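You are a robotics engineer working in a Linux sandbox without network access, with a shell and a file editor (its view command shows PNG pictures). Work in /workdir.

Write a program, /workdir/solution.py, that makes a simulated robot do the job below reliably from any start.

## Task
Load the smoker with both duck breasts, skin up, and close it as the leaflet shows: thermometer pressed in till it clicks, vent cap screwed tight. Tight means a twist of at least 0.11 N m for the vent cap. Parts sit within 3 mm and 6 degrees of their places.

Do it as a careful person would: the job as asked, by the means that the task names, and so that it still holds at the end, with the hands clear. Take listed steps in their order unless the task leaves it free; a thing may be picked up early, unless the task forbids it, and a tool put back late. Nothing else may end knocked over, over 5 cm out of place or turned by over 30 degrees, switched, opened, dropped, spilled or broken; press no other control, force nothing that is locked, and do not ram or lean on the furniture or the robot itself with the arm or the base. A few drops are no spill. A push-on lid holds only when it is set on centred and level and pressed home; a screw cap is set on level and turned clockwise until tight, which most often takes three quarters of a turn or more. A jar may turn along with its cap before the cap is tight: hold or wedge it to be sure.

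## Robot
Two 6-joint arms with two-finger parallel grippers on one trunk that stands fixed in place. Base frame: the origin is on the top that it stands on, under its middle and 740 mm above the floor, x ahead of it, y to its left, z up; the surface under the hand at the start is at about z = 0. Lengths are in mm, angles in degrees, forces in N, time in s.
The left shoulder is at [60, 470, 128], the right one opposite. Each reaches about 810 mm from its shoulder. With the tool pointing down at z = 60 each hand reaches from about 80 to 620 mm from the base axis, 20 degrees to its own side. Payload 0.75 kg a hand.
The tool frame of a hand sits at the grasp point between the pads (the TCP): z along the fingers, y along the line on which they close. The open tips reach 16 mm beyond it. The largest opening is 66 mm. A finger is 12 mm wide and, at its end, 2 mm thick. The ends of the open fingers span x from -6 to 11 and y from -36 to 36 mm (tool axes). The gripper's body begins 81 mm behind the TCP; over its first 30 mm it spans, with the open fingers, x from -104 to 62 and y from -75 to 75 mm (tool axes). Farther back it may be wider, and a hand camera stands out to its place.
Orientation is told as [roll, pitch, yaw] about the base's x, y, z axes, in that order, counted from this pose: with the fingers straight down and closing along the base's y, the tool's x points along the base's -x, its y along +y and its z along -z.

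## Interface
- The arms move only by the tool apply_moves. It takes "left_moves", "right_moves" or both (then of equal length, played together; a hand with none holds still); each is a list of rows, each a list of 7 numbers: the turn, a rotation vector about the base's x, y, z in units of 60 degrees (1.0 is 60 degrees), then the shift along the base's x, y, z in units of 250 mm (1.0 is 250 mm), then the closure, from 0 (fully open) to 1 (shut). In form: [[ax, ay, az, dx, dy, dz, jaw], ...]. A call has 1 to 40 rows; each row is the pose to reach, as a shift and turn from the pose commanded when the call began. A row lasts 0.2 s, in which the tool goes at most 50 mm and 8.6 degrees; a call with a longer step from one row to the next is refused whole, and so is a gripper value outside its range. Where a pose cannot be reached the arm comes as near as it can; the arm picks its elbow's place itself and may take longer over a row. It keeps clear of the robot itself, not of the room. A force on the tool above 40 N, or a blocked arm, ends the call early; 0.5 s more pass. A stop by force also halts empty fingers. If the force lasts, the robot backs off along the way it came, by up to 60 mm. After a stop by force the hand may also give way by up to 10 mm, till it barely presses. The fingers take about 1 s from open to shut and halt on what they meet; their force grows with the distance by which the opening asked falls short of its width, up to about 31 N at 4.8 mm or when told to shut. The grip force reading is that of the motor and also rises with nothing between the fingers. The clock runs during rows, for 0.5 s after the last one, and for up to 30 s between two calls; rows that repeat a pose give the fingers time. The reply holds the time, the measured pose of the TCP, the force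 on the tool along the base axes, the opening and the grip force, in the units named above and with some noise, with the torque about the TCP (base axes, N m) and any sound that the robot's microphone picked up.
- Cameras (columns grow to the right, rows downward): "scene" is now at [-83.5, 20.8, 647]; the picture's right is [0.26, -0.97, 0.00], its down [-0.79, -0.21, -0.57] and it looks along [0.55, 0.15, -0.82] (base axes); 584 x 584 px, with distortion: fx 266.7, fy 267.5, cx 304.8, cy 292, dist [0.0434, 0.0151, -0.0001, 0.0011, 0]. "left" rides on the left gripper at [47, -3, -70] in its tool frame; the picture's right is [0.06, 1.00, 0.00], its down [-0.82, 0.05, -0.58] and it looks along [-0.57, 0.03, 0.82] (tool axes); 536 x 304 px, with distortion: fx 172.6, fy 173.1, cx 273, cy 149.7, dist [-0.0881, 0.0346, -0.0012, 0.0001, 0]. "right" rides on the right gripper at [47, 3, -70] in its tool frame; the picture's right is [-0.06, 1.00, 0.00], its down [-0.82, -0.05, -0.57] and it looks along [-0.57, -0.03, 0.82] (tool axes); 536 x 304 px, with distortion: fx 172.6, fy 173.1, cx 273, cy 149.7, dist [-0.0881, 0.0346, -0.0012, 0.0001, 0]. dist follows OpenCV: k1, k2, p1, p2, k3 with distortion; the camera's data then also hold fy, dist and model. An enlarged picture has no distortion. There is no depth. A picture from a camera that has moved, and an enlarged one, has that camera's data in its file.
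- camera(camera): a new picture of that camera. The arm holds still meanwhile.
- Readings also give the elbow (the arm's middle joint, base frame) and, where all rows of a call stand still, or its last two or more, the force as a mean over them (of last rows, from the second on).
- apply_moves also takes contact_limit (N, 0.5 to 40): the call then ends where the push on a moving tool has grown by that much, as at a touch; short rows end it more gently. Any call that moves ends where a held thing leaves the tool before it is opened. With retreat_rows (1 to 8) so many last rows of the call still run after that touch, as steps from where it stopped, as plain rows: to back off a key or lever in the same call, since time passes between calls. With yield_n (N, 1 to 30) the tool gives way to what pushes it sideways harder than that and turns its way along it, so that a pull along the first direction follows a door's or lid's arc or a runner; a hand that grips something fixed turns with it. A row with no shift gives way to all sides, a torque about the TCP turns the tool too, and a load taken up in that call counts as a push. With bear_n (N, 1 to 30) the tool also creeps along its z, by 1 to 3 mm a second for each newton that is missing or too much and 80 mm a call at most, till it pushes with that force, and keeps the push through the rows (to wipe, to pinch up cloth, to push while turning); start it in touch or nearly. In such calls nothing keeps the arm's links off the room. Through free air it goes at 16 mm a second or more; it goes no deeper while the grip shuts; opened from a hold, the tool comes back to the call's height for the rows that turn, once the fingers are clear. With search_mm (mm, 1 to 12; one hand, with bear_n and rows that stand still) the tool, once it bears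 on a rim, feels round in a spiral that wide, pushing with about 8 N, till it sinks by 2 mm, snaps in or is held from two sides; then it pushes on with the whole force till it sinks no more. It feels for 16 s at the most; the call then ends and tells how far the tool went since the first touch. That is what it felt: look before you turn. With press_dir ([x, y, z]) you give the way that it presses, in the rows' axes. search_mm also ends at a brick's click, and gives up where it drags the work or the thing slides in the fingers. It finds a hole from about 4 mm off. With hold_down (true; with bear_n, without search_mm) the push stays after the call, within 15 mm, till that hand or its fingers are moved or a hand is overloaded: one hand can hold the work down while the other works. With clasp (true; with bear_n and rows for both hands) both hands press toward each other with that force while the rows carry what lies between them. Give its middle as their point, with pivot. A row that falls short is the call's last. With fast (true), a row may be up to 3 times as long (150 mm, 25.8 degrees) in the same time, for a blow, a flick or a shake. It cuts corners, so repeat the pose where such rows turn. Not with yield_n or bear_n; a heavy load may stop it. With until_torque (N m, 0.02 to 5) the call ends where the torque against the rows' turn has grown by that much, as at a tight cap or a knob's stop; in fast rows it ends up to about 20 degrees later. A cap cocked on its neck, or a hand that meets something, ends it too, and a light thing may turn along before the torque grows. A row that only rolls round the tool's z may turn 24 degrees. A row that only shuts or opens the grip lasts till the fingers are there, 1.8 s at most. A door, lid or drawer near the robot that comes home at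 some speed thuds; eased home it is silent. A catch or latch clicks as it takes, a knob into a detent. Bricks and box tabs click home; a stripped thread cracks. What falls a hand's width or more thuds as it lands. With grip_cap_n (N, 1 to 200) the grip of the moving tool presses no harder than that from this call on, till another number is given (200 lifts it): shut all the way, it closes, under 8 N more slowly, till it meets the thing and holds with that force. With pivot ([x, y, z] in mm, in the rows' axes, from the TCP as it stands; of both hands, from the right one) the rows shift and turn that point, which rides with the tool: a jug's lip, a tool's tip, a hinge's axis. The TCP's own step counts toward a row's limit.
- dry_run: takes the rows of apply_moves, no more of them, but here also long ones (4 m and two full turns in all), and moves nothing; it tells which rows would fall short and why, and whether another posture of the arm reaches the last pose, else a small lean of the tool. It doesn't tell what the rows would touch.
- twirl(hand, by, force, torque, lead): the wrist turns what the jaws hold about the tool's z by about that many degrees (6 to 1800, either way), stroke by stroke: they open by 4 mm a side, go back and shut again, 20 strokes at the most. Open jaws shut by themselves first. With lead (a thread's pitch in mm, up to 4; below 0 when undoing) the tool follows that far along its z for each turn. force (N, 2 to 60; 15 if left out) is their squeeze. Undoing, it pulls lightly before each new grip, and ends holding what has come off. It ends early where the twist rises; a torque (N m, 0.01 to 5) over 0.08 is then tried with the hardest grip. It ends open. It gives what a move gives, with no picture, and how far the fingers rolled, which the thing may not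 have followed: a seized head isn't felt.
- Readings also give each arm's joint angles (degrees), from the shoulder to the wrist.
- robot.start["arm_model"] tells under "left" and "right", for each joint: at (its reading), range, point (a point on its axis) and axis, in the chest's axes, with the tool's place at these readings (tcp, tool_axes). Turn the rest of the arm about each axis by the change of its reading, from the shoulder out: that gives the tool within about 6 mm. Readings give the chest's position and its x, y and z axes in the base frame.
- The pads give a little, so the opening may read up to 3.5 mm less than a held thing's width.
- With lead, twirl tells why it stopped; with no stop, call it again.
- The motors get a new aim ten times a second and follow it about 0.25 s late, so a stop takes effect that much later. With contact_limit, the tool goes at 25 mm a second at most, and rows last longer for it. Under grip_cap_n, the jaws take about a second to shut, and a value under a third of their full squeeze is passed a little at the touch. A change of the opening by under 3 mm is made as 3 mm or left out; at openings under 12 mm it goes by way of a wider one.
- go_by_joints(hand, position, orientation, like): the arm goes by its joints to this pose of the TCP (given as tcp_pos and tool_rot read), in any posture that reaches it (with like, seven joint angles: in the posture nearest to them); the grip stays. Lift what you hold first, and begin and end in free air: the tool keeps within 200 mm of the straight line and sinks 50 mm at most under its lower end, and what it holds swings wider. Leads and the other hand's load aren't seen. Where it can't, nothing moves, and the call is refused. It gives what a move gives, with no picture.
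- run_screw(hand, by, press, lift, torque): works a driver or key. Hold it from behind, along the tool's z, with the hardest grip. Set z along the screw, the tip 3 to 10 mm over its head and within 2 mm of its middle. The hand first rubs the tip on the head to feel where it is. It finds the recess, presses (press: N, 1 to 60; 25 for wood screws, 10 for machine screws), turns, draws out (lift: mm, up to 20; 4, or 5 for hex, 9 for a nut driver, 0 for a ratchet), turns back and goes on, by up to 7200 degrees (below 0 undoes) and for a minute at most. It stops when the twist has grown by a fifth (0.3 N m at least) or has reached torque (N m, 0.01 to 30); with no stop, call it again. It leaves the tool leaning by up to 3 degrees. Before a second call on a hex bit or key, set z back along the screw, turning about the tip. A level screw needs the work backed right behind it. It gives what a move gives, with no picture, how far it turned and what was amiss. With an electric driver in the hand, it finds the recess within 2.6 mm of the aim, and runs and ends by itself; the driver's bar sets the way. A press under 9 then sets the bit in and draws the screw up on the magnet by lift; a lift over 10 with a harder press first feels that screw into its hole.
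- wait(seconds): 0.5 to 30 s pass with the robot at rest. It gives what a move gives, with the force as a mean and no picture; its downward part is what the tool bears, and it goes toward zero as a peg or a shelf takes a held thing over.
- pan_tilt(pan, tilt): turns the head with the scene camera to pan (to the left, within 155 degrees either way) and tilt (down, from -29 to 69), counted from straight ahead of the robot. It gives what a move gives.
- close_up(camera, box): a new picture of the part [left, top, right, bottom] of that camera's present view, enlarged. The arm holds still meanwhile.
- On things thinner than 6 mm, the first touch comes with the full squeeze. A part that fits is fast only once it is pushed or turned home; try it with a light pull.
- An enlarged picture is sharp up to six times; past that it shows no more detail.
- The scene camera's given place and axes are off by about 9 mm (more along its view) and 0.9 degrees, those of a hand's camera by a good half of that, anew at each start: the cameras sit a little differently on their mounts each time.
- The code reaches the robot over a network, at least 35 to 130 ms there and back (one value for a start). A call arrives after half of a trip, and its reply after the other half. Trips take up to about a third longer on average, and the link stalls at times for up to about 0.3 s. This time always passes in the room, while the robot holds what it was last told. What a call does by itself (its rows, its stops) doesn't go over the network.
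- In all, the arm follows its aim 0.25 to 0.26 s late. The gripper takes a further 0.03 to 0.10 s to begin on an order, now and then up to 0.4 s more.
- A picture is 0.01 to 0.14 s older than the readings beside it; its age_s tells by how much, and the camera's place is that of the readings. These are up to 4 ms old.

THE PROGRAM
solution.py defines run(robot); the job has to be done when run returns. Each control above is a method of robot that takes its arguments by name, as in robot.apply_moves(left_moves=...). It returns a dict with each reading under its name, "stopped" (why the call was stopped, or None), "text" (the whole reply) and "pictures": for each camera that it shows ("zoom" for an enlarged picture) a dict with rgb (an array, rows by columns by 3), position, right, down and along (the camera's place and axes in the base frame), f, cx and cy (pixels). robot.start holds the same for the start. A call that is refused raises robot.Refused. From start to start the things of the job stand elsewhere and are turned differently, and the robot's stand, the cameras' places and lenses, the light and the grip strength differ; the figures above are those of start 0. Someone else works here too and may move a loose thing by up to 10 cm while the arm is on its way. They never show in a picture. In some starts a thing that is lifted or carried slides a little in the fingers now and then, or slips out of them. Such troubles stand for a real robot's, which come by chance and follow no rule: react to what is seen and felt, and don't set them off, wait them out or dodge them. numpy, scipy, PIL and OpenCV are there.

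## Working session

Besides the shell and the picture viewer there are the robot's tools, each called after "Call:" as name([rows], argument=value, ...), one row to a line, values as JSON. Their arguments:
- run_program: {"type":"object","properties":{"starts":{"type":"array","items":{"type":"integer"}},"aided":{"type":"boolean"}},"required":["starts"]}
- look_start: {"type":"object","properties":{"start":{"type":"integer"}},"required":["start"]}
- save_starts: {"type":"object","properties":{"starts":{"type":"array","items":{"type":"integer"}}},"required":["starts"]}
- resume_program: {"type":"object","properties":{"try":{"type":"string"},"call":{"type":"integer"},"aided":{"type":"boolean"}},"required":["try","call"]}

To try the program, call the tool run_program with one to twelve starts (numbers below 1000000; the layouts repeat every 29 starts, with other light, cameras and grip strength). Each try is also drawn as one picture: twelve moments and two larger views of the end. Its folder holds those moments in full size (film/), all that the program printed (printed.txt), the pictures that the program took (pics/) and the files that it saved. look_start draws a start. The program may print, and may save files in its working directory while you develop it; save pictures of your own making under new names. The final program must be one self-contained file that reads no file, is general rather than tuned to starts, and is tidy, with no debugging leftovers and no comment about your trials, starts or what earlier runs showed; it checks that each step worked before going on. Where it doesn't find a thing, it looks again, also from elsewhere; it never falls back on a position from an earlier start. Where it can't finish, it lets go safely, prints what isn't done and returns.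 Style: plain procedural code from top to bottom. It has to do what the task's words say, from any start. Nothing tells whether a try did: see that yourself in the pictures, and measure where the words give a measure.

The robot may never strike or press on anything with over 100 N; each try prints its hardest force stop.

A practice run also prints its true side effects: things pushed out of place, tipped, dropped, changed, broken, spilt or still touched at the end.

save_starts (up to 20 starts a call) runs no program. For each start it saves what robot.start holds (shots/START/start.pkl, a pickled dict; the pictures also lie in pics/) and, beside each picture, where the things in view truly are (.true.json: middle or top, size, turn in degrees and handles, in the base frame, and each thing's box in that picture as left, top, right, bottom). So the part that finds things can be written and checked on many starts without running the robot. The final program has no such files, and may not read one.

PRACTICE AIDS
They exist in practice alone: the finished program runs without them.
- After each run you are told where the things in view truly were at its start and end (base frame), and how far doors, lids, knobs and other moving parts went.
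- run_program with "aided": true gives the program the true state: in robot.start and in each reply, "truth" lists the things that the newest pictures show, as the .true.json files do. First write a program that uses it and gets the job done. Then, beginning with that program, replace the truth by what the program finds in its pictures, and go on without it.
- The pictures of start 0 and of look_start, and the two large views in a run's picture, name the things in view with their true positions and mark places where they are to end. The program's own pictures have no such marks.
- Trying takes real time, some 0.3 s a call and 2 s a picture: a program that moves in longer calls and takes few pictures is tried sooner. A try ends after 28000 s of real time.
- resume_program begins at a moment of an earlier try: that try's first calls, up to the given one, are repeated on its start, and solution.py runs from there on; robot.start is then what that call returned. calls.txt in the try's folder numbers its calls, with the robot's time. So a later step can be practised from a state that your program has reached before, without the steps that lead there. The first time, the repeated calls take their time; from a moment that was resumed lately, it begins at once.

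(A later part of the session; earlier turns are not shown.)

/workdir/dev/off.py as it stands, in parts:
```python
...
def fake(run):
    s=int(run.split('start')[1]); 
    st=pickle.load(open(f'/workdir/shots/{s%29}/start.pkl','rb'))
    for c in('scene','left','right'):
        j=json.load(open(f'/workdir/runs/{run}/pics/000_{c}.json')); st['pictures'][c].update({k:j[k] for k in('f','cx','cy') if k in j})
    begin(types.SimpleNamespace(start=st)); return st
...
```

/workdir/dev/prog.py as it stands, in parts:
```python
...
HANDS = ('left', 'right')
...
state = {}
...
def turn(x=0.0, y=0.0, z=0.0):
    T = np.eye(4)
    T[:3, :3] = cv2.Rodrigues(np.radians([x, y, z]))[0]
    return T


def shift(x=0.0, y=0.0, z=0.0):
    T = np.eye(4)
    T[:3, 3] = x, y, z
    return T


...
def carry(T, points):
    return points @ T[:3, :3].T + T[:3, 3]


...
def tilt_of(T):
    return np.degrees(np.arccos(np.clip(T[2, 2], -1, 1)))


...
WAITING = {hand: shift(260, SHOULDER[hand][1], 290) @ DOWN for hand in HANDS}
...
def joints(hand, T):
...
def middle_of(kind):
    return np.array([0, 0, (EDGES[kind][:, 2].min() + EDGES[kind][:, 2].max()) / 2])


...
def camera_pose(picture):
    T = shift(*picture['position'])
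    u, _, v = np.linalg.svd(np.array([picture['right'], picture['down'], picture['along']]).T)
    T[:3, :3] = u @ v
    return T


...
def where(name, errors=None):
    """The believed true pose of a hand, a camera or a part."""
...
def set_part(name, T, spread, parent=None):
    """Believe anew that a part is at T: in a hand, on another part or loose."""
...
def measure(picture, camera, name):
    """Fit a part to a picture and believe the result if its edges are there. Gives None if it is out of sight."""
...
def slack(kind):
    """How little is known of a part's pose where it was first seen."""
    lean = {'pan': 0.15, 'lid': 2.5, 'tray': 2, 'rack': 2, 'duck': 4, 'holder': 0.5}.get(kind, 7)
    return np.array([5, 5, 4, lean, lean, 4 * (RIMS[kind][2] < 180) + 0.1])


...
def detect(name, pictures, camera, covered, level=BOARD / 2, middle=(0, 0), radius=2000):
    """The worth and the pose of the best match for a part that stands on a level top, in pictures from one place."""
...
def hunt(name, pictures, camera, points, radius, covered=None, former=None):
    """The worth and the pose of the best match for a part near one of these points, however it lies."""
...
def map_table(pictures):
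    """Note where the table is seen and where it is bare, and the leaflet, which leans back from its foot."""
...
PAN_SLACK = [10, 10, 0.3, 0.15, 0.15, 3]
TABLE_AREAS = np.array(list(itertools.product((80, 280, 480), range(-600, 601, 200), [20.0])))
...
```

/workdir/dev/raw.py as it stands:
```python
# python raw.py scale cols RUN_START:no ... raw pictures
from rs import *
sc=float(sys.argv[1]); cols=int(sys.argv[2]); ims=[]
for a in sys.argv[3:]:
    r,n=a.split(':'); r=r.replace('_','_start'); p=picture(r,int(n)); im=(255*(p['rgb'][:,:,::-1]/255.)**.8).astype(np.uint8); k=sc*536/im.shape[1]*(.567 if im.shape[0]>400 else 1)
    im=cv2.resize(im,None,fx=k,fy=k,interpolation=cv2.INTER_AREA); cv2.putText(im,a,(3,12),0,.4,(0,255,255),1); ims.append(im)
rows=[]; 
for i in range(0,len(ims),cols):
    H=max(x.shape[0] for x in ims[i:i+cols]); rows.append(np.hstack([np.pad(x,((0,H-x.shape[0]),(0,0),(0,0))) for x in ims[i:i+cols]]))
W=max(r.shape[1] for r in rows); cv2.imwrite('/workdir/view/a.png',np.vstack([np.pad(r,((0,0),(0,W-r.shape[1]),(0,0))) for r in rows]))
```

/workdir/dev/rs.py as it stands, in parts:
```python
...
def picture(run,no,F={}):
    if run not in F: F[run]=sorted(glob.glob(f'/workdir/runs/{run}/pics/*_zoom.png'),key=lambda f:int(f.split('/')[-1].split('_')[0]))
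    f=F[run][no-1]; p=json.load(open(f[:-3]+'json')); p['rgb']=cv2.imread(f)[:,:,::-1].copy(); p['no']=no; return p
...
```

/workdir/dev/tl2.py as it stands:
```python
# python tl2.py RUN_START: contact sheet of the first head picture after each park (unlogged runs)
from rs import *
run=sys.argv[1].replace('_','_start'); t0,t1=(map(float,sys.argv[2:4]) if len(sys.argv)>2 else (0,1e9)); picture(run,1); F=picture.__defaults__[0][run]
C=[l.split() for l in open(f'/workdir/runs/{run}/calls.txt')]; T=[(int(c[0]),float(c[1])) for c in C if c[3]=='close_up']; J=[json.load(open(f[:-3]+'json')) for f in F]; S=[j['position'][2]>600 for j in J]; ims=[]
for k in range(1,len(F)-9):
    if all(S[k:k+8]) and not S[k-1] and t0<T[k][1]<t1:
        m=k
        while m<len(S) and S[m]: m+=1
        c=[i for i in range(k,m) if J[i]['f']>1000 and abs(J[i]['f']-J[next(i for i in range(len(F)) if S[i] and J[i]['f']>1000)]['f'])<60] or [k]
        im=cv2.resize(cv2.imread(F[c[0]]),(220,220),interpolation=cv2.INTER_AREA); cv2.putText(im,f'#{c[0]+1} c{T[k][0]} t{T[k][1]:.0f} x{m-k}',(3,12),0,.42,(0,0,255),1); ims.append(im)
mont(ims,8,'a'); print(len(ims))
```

View /workdir/view/a.png

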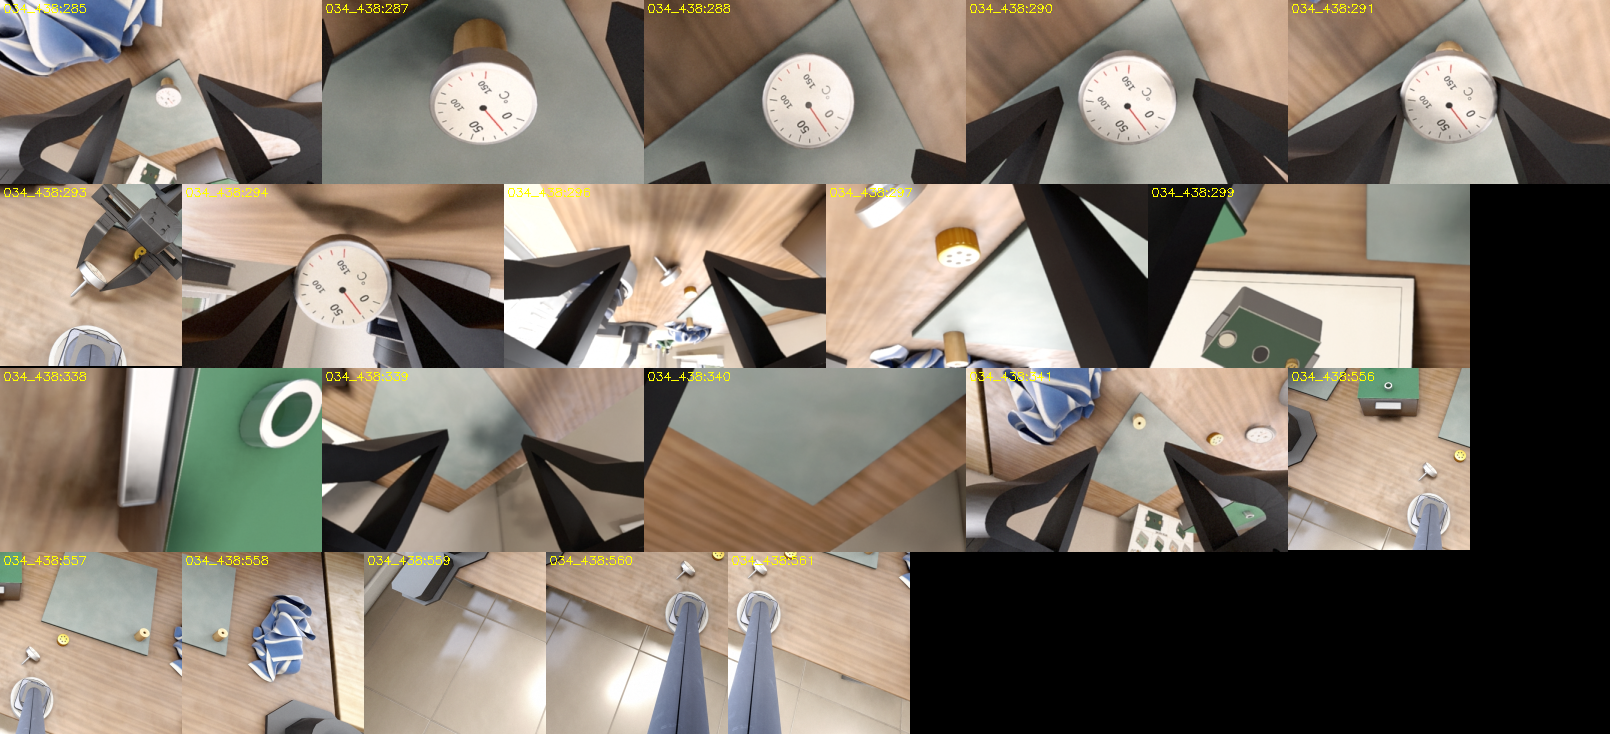

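```bash
cd /workdir/dev; python raw.py 0.75 4 034_438:{296,297,326,327,328,357,358,359,544,545,565,566,567,568,569,571}
```

```text
(no output)
```

View /workdir/view/a.png

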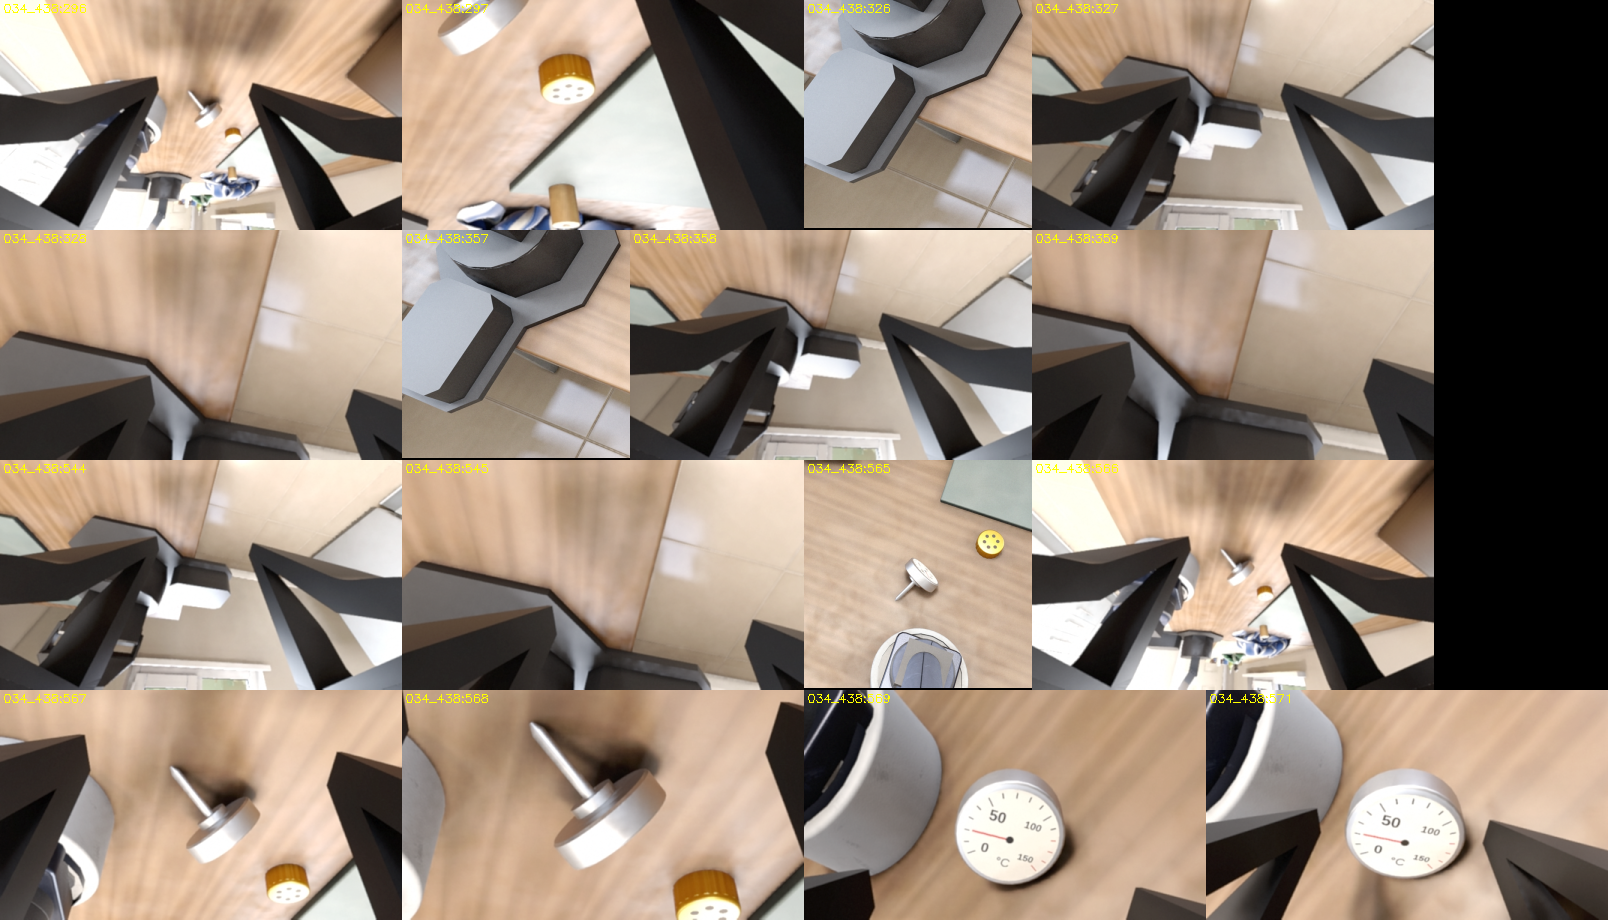

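```bash
cd /workdir/dev; cat > t34.py <<'E'
from rs import *
run='034_start438'; fake(run); pics=[picture(run,k) for k in range(312,324)]; state['head']=camera_pose(pics[0])
for h in HANDS: state['q'][h]=np.array(WAITING[h]) if np.shape(WAITING[h])==(6,) else joints(h,WAITING[h])
set_part('pan',shift(348,236)@turn(z=20),PAN_SLACK); set_part('lid',where('pan')@shift(z=87.5),[1]*6,'pan'); state['fitted']|={'lid','tray','rack'}
p=picture(run,324); print(measure(p,'scene','pan'),measure(p,'scene','lid')); map_table(pics)
w,T=detect('cap',pics,'scene',['pan','lid','leaflet']); set_part('cap',T,slack('cap')); print('cap',w,T[:3,3])
def show(t,m): print(t,'%.2f'%m[0],carry(m[1],middle_of('thermometer')),'tilt %.0f'%tilt_of(m[1]),flush=True)
n='thermometer'; show('detect',detect(n,pics,'scene',[*state['poses'],'leaflet']))
t=time.time(); show('near',hunt(n,pics,'scene',[np.array([120,20,20.])],110,[*state['poses'],'leaflet']))
_bp=P.best_pose
def bp(n,pics,cam,starts,spread):
    for s,T in starts:
        m=_bp(n,pics,cam,[(s,T)],spread)
        if m[1] is not None and (m[0]>.2 or s>starts[5][0]): show('  start %.2f'%s,m)
    return _bp(n,pics,cam,starts,spread)
P.best_pose=bp; show('all',hunt(n,pics,'scene',TABLE_AREAS,110,[*state['poses'],'leaflet'])); print(time.time()-t)
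E
python t34.py; grep -n "WAITING" src/*.py | head -3
```

```text
True True
cap 0.6104512788069054 [178.1 -31.8   3.4]
detect 0.13 [ 483.9 -512.5   13.8] tilt 49
near 0.49 [98.5 40.9 17.3] tilt 63
  start 0.48 0.54 [-51.7 401.4  21.4] tilt 57
  start 0.48 0.59 [-54.2 382.1  51.5] tilt 57
  start 0.36 0.27 [94.3 42.4 19.9] tilt 43
  start 0.32 0.28 [82.5 40.1 50.6] tilt 45
  start 0.31 0.26 [-64.8 598.4  23.2] tilt 86
  start 0.30 0.47 [98.7 41.  16.6] tilt 63
  start 0.30 0.33 [91.7 43.  28.8] tilt 100
  start 0.29 0.22 [-67.5 569.6  54.2] tilt 86
  start 0.29 0.52 [-51.6 400.9  22. ] tilt 58
  start 0.28 0.31 [79.7 41.7 64.3] tilt 97
  start 0.28 0.56 [-54.3 381.   53. ] tilt 57
  start 0.27 0.44 [88.7 40.3 45.6] tilt 64
all 0.59 [-54.2 382.1  51.5] tilt 57
44.60388398170471
src/10_base.py:68:WAITING = {hand: shift(260, SHOULDER[hand][1], 290) @ DOWN for hand in HANDS}
src/60_plan.py:281:    if not load_of(hand) and apart(where(hand), WAITING[hand])[0] > 50:
src/60_plan.py:282:        travel(hand, WAITING[hand])
```

```bash
cd /workdir/dev; python tl2.py 034_455; cp ../view/a.png ../view/b.png; python tl2.py 034_453; cp ../view/a.png ../view/c.png; python tl2.py 034_439 0 1000; python - <<'E'
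import cv2,numpy as np
I=[cv2.imread(f'/workdir/view/{n}.png') for n in 'bca']; W=max(i.shape[1] for i in I)
cv2.imwrite('/workdir/view/a.png',np.vstack([np.pad(i,((0,10),(0,W-i.shape[1]),(0,0))) for i in I]))
E
```

```text
16
13
17
```

View /workdir/view/a.png

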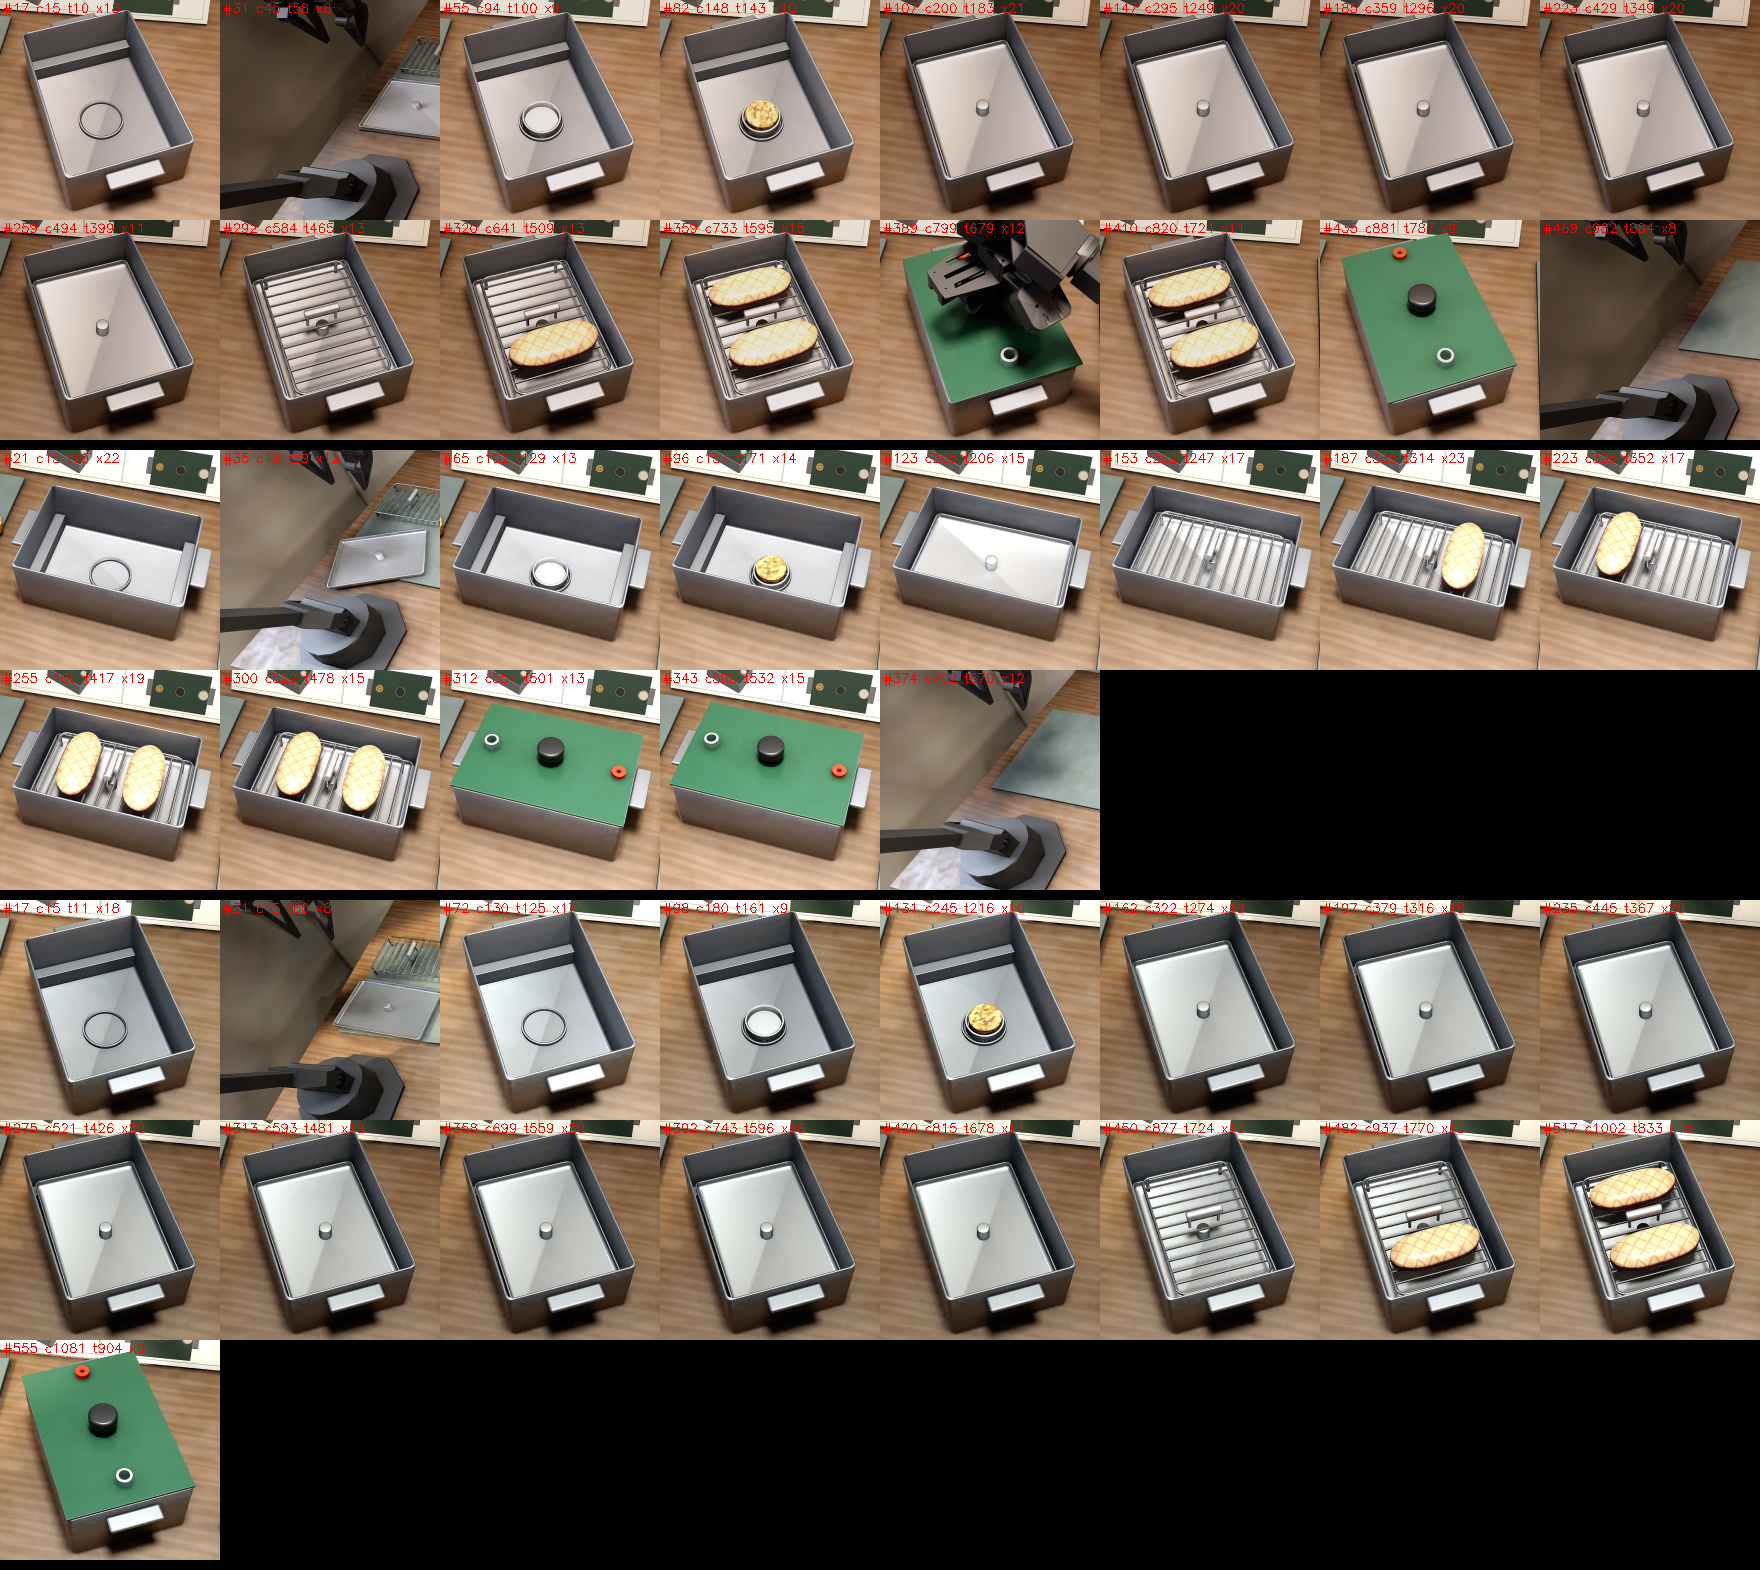

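```bash
cd /workdir/dev; ls; wc -l src/*.py
```

```text
__pycache__
a1.py
a2.py
allv.pkl
armerr.pkl
base0.py
build.sh
d_duck.py
d_duck2.py
d_duck3.py
d_duck4.py
d_duck5.py
d_pan.py
d_pan2.py
d_sec.py
d_tray.py
dims.py
e1.py
e10.py
e11.py
e12.py
e13.py
e14.py
e15.py
e16.py
e17.py
e18.py
e19.py
e2.py
e20.py
e21.py
e3.py
e4.py
e5.py
e6.py
e7.py
e8.py
e9.py
ed.py
exp1.py
exp10.py
exp11.py
exp12.py
exp13.py
exp14.py
exp15.py
exp15.txt
exp16.py
exp2.py
exp3.py
exp4.py
exp5.py
exp6.py
exp7.py
exp8.py
exp9.py
fit0.py
harness.py
ins.py
lg.py
lg2.py
m_arm.py
m_fing.py
m_pan.py
m_pan2.py
m_pan3.py
m_parts.py
mock.py
mock2.py
mont.py
off.py
ov.py
prog.py
raw.py
rs.py
seatings.pkl
sol_031.py
sol_034.py
src
src_v1
src_v2
src_v3
src_v4
src_v5
src_v6
src_v7
src_v8
sur.py
sv.py
t1.py
t10.py
t11.py
t12.py
t13.py
t14.py
t15.py
t16.py
t17.py
t18.py
t19.py
t2.py
t20.py
t21.py
t22.py
t23.py
t24.py
t25.py
t26.py
t27.py
t28.py
t29.py
t3.py
t30.py
t31.py
t32.py
t33.py
t34.py
t35.py
t36.py
t4.py
t5.py
t6.py
t7.py
t8.py
t9.py
t_col.py
t_det.py
t_det2.py
t_ekf.py
t_hunt.py
t_ins.py
t_plan.py
tl.py
tl2.py
v1.py
v2.py
v_ims.py
v_mask.py
vv.py
  100 src/10_base.py
  179 src/20_shapes.py
  154 src/30_belief.py
  206 src/40_fit.py
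  295 src/45_find.py
  151 src/50_move.py
  289 src/60_plan.py
  178 src/65_search.py
  240 src/70_act.py
   93 src/80_close.py
  134 src/90_run.py
 2019 total
```

```bash
cd /workdir/dev; cat src/10_base.py src/30_belief.py
```

```text
"""Loads the stovetop smoker and closes it in the order that its leaflet shows.

Parts are found by fitting their edges to the pictures. One Kalman filter holds the parts' poses
together with the errors of the arms and cameras, so every picture also calibrates the robot.
Lengths are in mm, angles in degrees, poses are 4 x 4 matrices.
"""
import itertools

import cv2
import numpy as np

HANDS = ('left', 'right')
PARTS = ('pan', 'cup', 'puck', 'tray', 'rack', 'duck1', 'duck2', 'lid', 'thermometer', 'cap')
state = {}
inv, norm = np.linalg.inv, np.linalg.norm


# ---------------------------------------------------------------- poses

def turn(x=0.0, y=0.0, z=0.0):
    T = np.eye(4)
    T[:3, :3] = cv2.Rodrigues(np.radians([x, y, z]))[0]
    return T


def shift(x=0.0, y=0.0, z=0.0):
    T = np.eye(4)
    T[:3, 3] = x, y, z
    return T


def twist(d):
    return shift(*d[:3]) @ turn(*d[3:])


def untwist(T):
    return np.r_[T[:3, 3], np.degrees(cv2.Rodrigues(T[:3, :3])[0].ravel())]


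def apart(A, B):
    """The distance and the angle between two poses."""
    d = untwist(inv(A) @ B)
    return norm(d[:3]), norm(d[3:])


def carry(T, points):
    return points @ T[:3, :3].T + T[:3, 3]


def unit(v):
    return v / (norm(v, axis=-1, keepdims=True) + 1e-9)


def tilt_of(T):
    return np.degrees(np.arccos(np.clip(T[2, 2], -1, 1)))


def yaw_of(T):
    return np.degrees(np.arctan2(T[1, 0] - T[0, 1], T[0, 0] + T[1, 1]))


DOWN = np.diag([-1.0, 1.0, -1.0, 1.0])


# ---------------------------------------------------------------- arms

SHOULDER = {'left': np.array([60.0, 470.0, 128.0]), 'right': np.array([60.0, -470.0, 128.0])}
WAITING = {hand: shift(260, SHOULDER[hand][1], 290) @ DOWN for hand in HANDS}
UPPER_ARM, FOREARM, HAND, ELBOW_BEND = 305.9, 300.0, 199.8, 11.3


def links(hand, q):
    """Poses of the elbow, the wrist and the tool."""
    elbow = shift(*SHOULDER[hand]) @ turn(z=q[0]) @ turn(y=q[1] + ELBOW_BEND) @ shift(z=UPPER_ARM)
    wrist = elbow @ turn(y=q[2] - ELBOW_BEND) @ shift(z=FOREARM) @ turn(z=q[3])
    return elbow, wrist, wrist @ turn(y=q[4]) @ turn(z=q[5]) @ shift(z=HAND)


def wrist_of(hand, T):
    """The place of the wrist, counted from the shoulder."""
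    return T[:3, 3] - HAND * T[:3, 2] - SHOULDER[hand]


def joints(hand, T):
    w = wrist_of(hand, T)
    span = np.clip(norm(w), 50, UPPER_ARM + FOREARM - 0.01)
    base = np.degrees(np.arctan2(w[1], w[0]))
    upper = np.degrees(np.arctan2(np.hypot(w[0], w[1]), w[2])
                       - np.arccos((UPPER_ARM ** 2 + span ** 2 - FOREARM ** 2) / (2 * UPPER_ARM * span)))
    bend = 180 - np.degrees(np.arccos((UPPER_ARM ** 2 + FOREARM ** 2 - span ** 2) / (2 * UPPER_ARM * FOREARM)))
    M = (turn(z=base) @ turn(y=upper + bend)).T @ T
    wrist = np.degrees([np.arctan2(M[1, 2], M[0, 2]), np.arccos(np.clip(M[2, 2], -1, 1)), np.arctan2(M[2, 1], -M[2, 0])])
    return np.r_[base, upper - ELBOW_BEND, bend + ELBOW_BEND, wrist]


def read_pose(reply, hand):
    roll, pitch, yaw = reply[hand + '_tool_rot']
    return shift(*reply[hand + '_tcp_pos']) @ turn(z=yaw) @ turn(y=pitch) @ turn(x=roll) @ DOWN


# ---------------------------------------------------------------- belief
# An arm's errors are its joints' offsets, their play, their sag under its own weight, their sag under
# a load and its base's place.

PLAY = np.array([0.25, 0.15, 0.2, 0.25, 0.25, 0.15])
PLAY_TRAVEL = np.array([1.5, 8.0, 8.0, 1.5, 2.0, 2.0])
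SPREAD = {**{hand: np.r_[0.9, 0.9, 0.9, 2.2, 2.2, 2.2, PLAY, 0.5, 0.5, 0.4, 0.4, 0.0, 1.5, 1.5, 1.0] for hand in HANDS},
          **{hand + ' camera': np.r_[4.5, 4.5, 4.5, 0.4, 0.4, 0.4] for hand in HANDS},
          'scene camera': np.r_[5.0, 5.0, 10.0, 0.7, 0.7, 0.7],
          **{name: np.ones(6) for name in PARTS}}
ENDS = np.cumsum([len(spread) for spread in SPREAD.values()])
SLOT = {name: np.arange(end - len(spread), end) for (name, spread), end in zip(SPREAD.items(), ENDS)}
FIT_NOISE = np.array([0.25, 0.25, 0.3, 0.15, 0.15, 0.1])


def camera_pose(picture):
    T = shift(*picture['position'])
    u, _, v = np.linalg.svd(np.array([picture['right'], picture['down'], picture['along']]).T)
    T[:3, :3] = u @ v
    return T


def begin(robot):
    """Set up the state, in which no part is known yet."""
    start = robot.start
    state.clear()
    state.update(robot=robot, reply=start, lens=start['pictures'], head=camera_pose(start['pictures']['scene']),
                 errors=np.zeros(ENDS[-1]), cover=np.diag(np.concatenate(list(SPREAD.values())) ** 2),
                 poses={}, parent={}, fitted=set(), fallen=set(), fixtures={}, heard=[], failures=[], tried=[], setbacks=0, before=None,
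                 random=np.random.default_rng(0),
                 drive={hand: dict(jaw=0.0, weight=0.0, emptied=False, rub=np.ones(6)) for hand in HANDS},
                 q={hand: joints(hand, read_pose(start, hand)) for hand in HANDS},
                 mount={hand: inv(read_pose(start, hand)) @ camera_pose(start['pictures'][hand]) for hand in HANDS})


def joint_errors(hand, q, errors):
    """By how much the true joint angles differ from the readings q."""
    e = errors[SLOT[hand]]
    elbow, wrist, tool = links(hand, q)
    outward = np.array([np.cos(np.radians(q[0])), np.sin(np.radians(q[0])), 0])
    weight = np.cross(tool[:3, 2], [0, 0, -1])
    wrist_levers = [weight @ wrist[:3, 2], weight @ wrist[:3, 1]]
    reaches = [(a[:3, 3] - b) @ outward / 300 for a, b in ((wrist, SHOULDER[hand]), (tool, SHOULDER[hand]), (tool, elbow[:3, 3]))]
    sag = e[12:16] * [reaches[0] - 1.3, reaches[2] - 1, *wrist_levers] + e[16] * np.r_[reaches[1:], 2 * np.array(wrist_levers)]
    return e[:6] + e[6:12] + np.r_[0, sag, 0]


def where(name, errors=None):
    """The believed true pose of a hand, a camera or a part."""
    errors = state['errors'] if errors is None else errors
    e = errors[SLOT[name]]
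    if name in HANDS:
        q = state['q'][name]
        return shift(*e[17:]) @ links(name, q + joint_errors(name, q, errors))[2]
    if name == 'scene camera':
        return state['head'] @ twist(e)
    if name.endswith('camera'):
        hand = name.split()[0]
        return where(hand, errors) @ state['mount'][hand] @ twist(e)
    own = state['poses'][name] @ twist(e)
    return where(state['parent'][name], errors) @ own if state['parent'][name] else own


def centre(name):
    return carry(where(name), middle_of(kind_of(name)))


def holder(name):
    return state['parent'].get(name) if state['parent'].get(name) in HANDS else None


def load_of(hand):
    return [name for name in state['poses'] if holder(name) == hand]


def lineage(name):
    """A thing and all that carries it."""
    parent = name.split()[0] if name.endswith('camera') else state['parent'].get(name)
    return {name} | (lineage(parent) if parent in SLOT else set())


def forget(slots):
    state['errors'][slots] = state['cover'][slots] = state['cover'][:, slots] = 0


def loosen(name, spread):
    """Trust a part's pose less: along its carrier's axes, and about the fingertips if it is held."""
    own = state['poses'][name]
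    pivot = shift(z=8) if holder(name) else shift(*own[:3, 3])
    root = np.array([untwist(inv(own) @ pivot @ twist(d) @ inv(pivot) @ own) for d in np.diag(spread) / 100]).T * 100
    state['cover'][np.ix_(SLOT[name], SLOT[name])] += root @ root.T


def set_part(name, T, spread, parent=None):
    """Believe anew that a part is at T: in a hand, on another part or loose."""
    if holder(name):
        expect_load(holder(name), 0.0)
    state['poses'][name] = inv(where(parent)) @ T if parent else T
    state['parent'][name] = parent
    forget(SLOT[name])
    loosen(name, spread)


def expect_load(hand, weight):
    """Believe that an arm sags under this weight (N)."""
    slot = SLOT[hand][16]
    forget(slot)
    state['errors'][slot], state['cover'][slot, slot], state['drive'][hand]['weight'] = 0.04 * weight, (0.024 * weight) ** 2, weight


def note_joints(hand, q):
    """Take in new readings. A joint's play is forgotten as it moves."""
    keep = np.exp(-abs(q - state['q'][hand]) / PLAY_TRAVEL)
    i = SLOT[hand][6:12]
    state['q'][hand] = q
    state['errors'][i] *= keep
    state['cover'][i] *= keep[:, None]
    state['cover'][:, i] *= keep
    state['cover'][i, i] += (1 - keep ** 2) * PLAY ** 2


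def relation(viewer, name):
    """The pose of one thing in the frame of another, and its derivative by the errors."""
    T = inv(where(viewer)) @ where(name)
    slope = np.zeros((6, ENDS[-1]))
    for key in lineage(viewer) ^ lineage(name):
        for i in SLOT[key]:
            errors = state['errors'].copy()
            errors[i] += 0.1
            slope[:, i] = untwist(inv(T) @ inv(where(viewer, errors)) @ where(name, errors)) / 0.1
    return T, slope


def learn(slope, root, change, precision):
    """Take in a fit, which is told in units of its prior's spread (root)."""
    gain = state['cover'] @ slope.T @ inv(root).T
    state['errors'] += gain @ change
    state['cover'] -= gain @ (np.eye(6) - inv(precision)) @ gain.T
    for name in state['poses']:
        state['poses'][name] = state['poses'][name] @ twist(state['errors'][SLOT[name]])
        state['errors'][SLOT[name]] = 0


def assume_level(name, carrier, z):
    """Believe that a part rests level at this height on its carrier."""
    T, slope = relation(carrier, name)
    root = np.linalg.cholesky(slope @ state['cover'] @ slope.T + np.eye(6) * 1e-3)
    spread = np.array([1e3, 1e3, 0.4, 0.25, 0.25, 1e3])
    miss = untwist(inv(T) @ shift(*T[:2, 3], z) @ turn(z=yaw_of(T))) / spread
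    weight = root / spread[:, None]
    precision = np.eye(6) + weight.T @ weight
    learn(slope, root, np.linalg.solve(precision, weight.T @ miss), precision)
```

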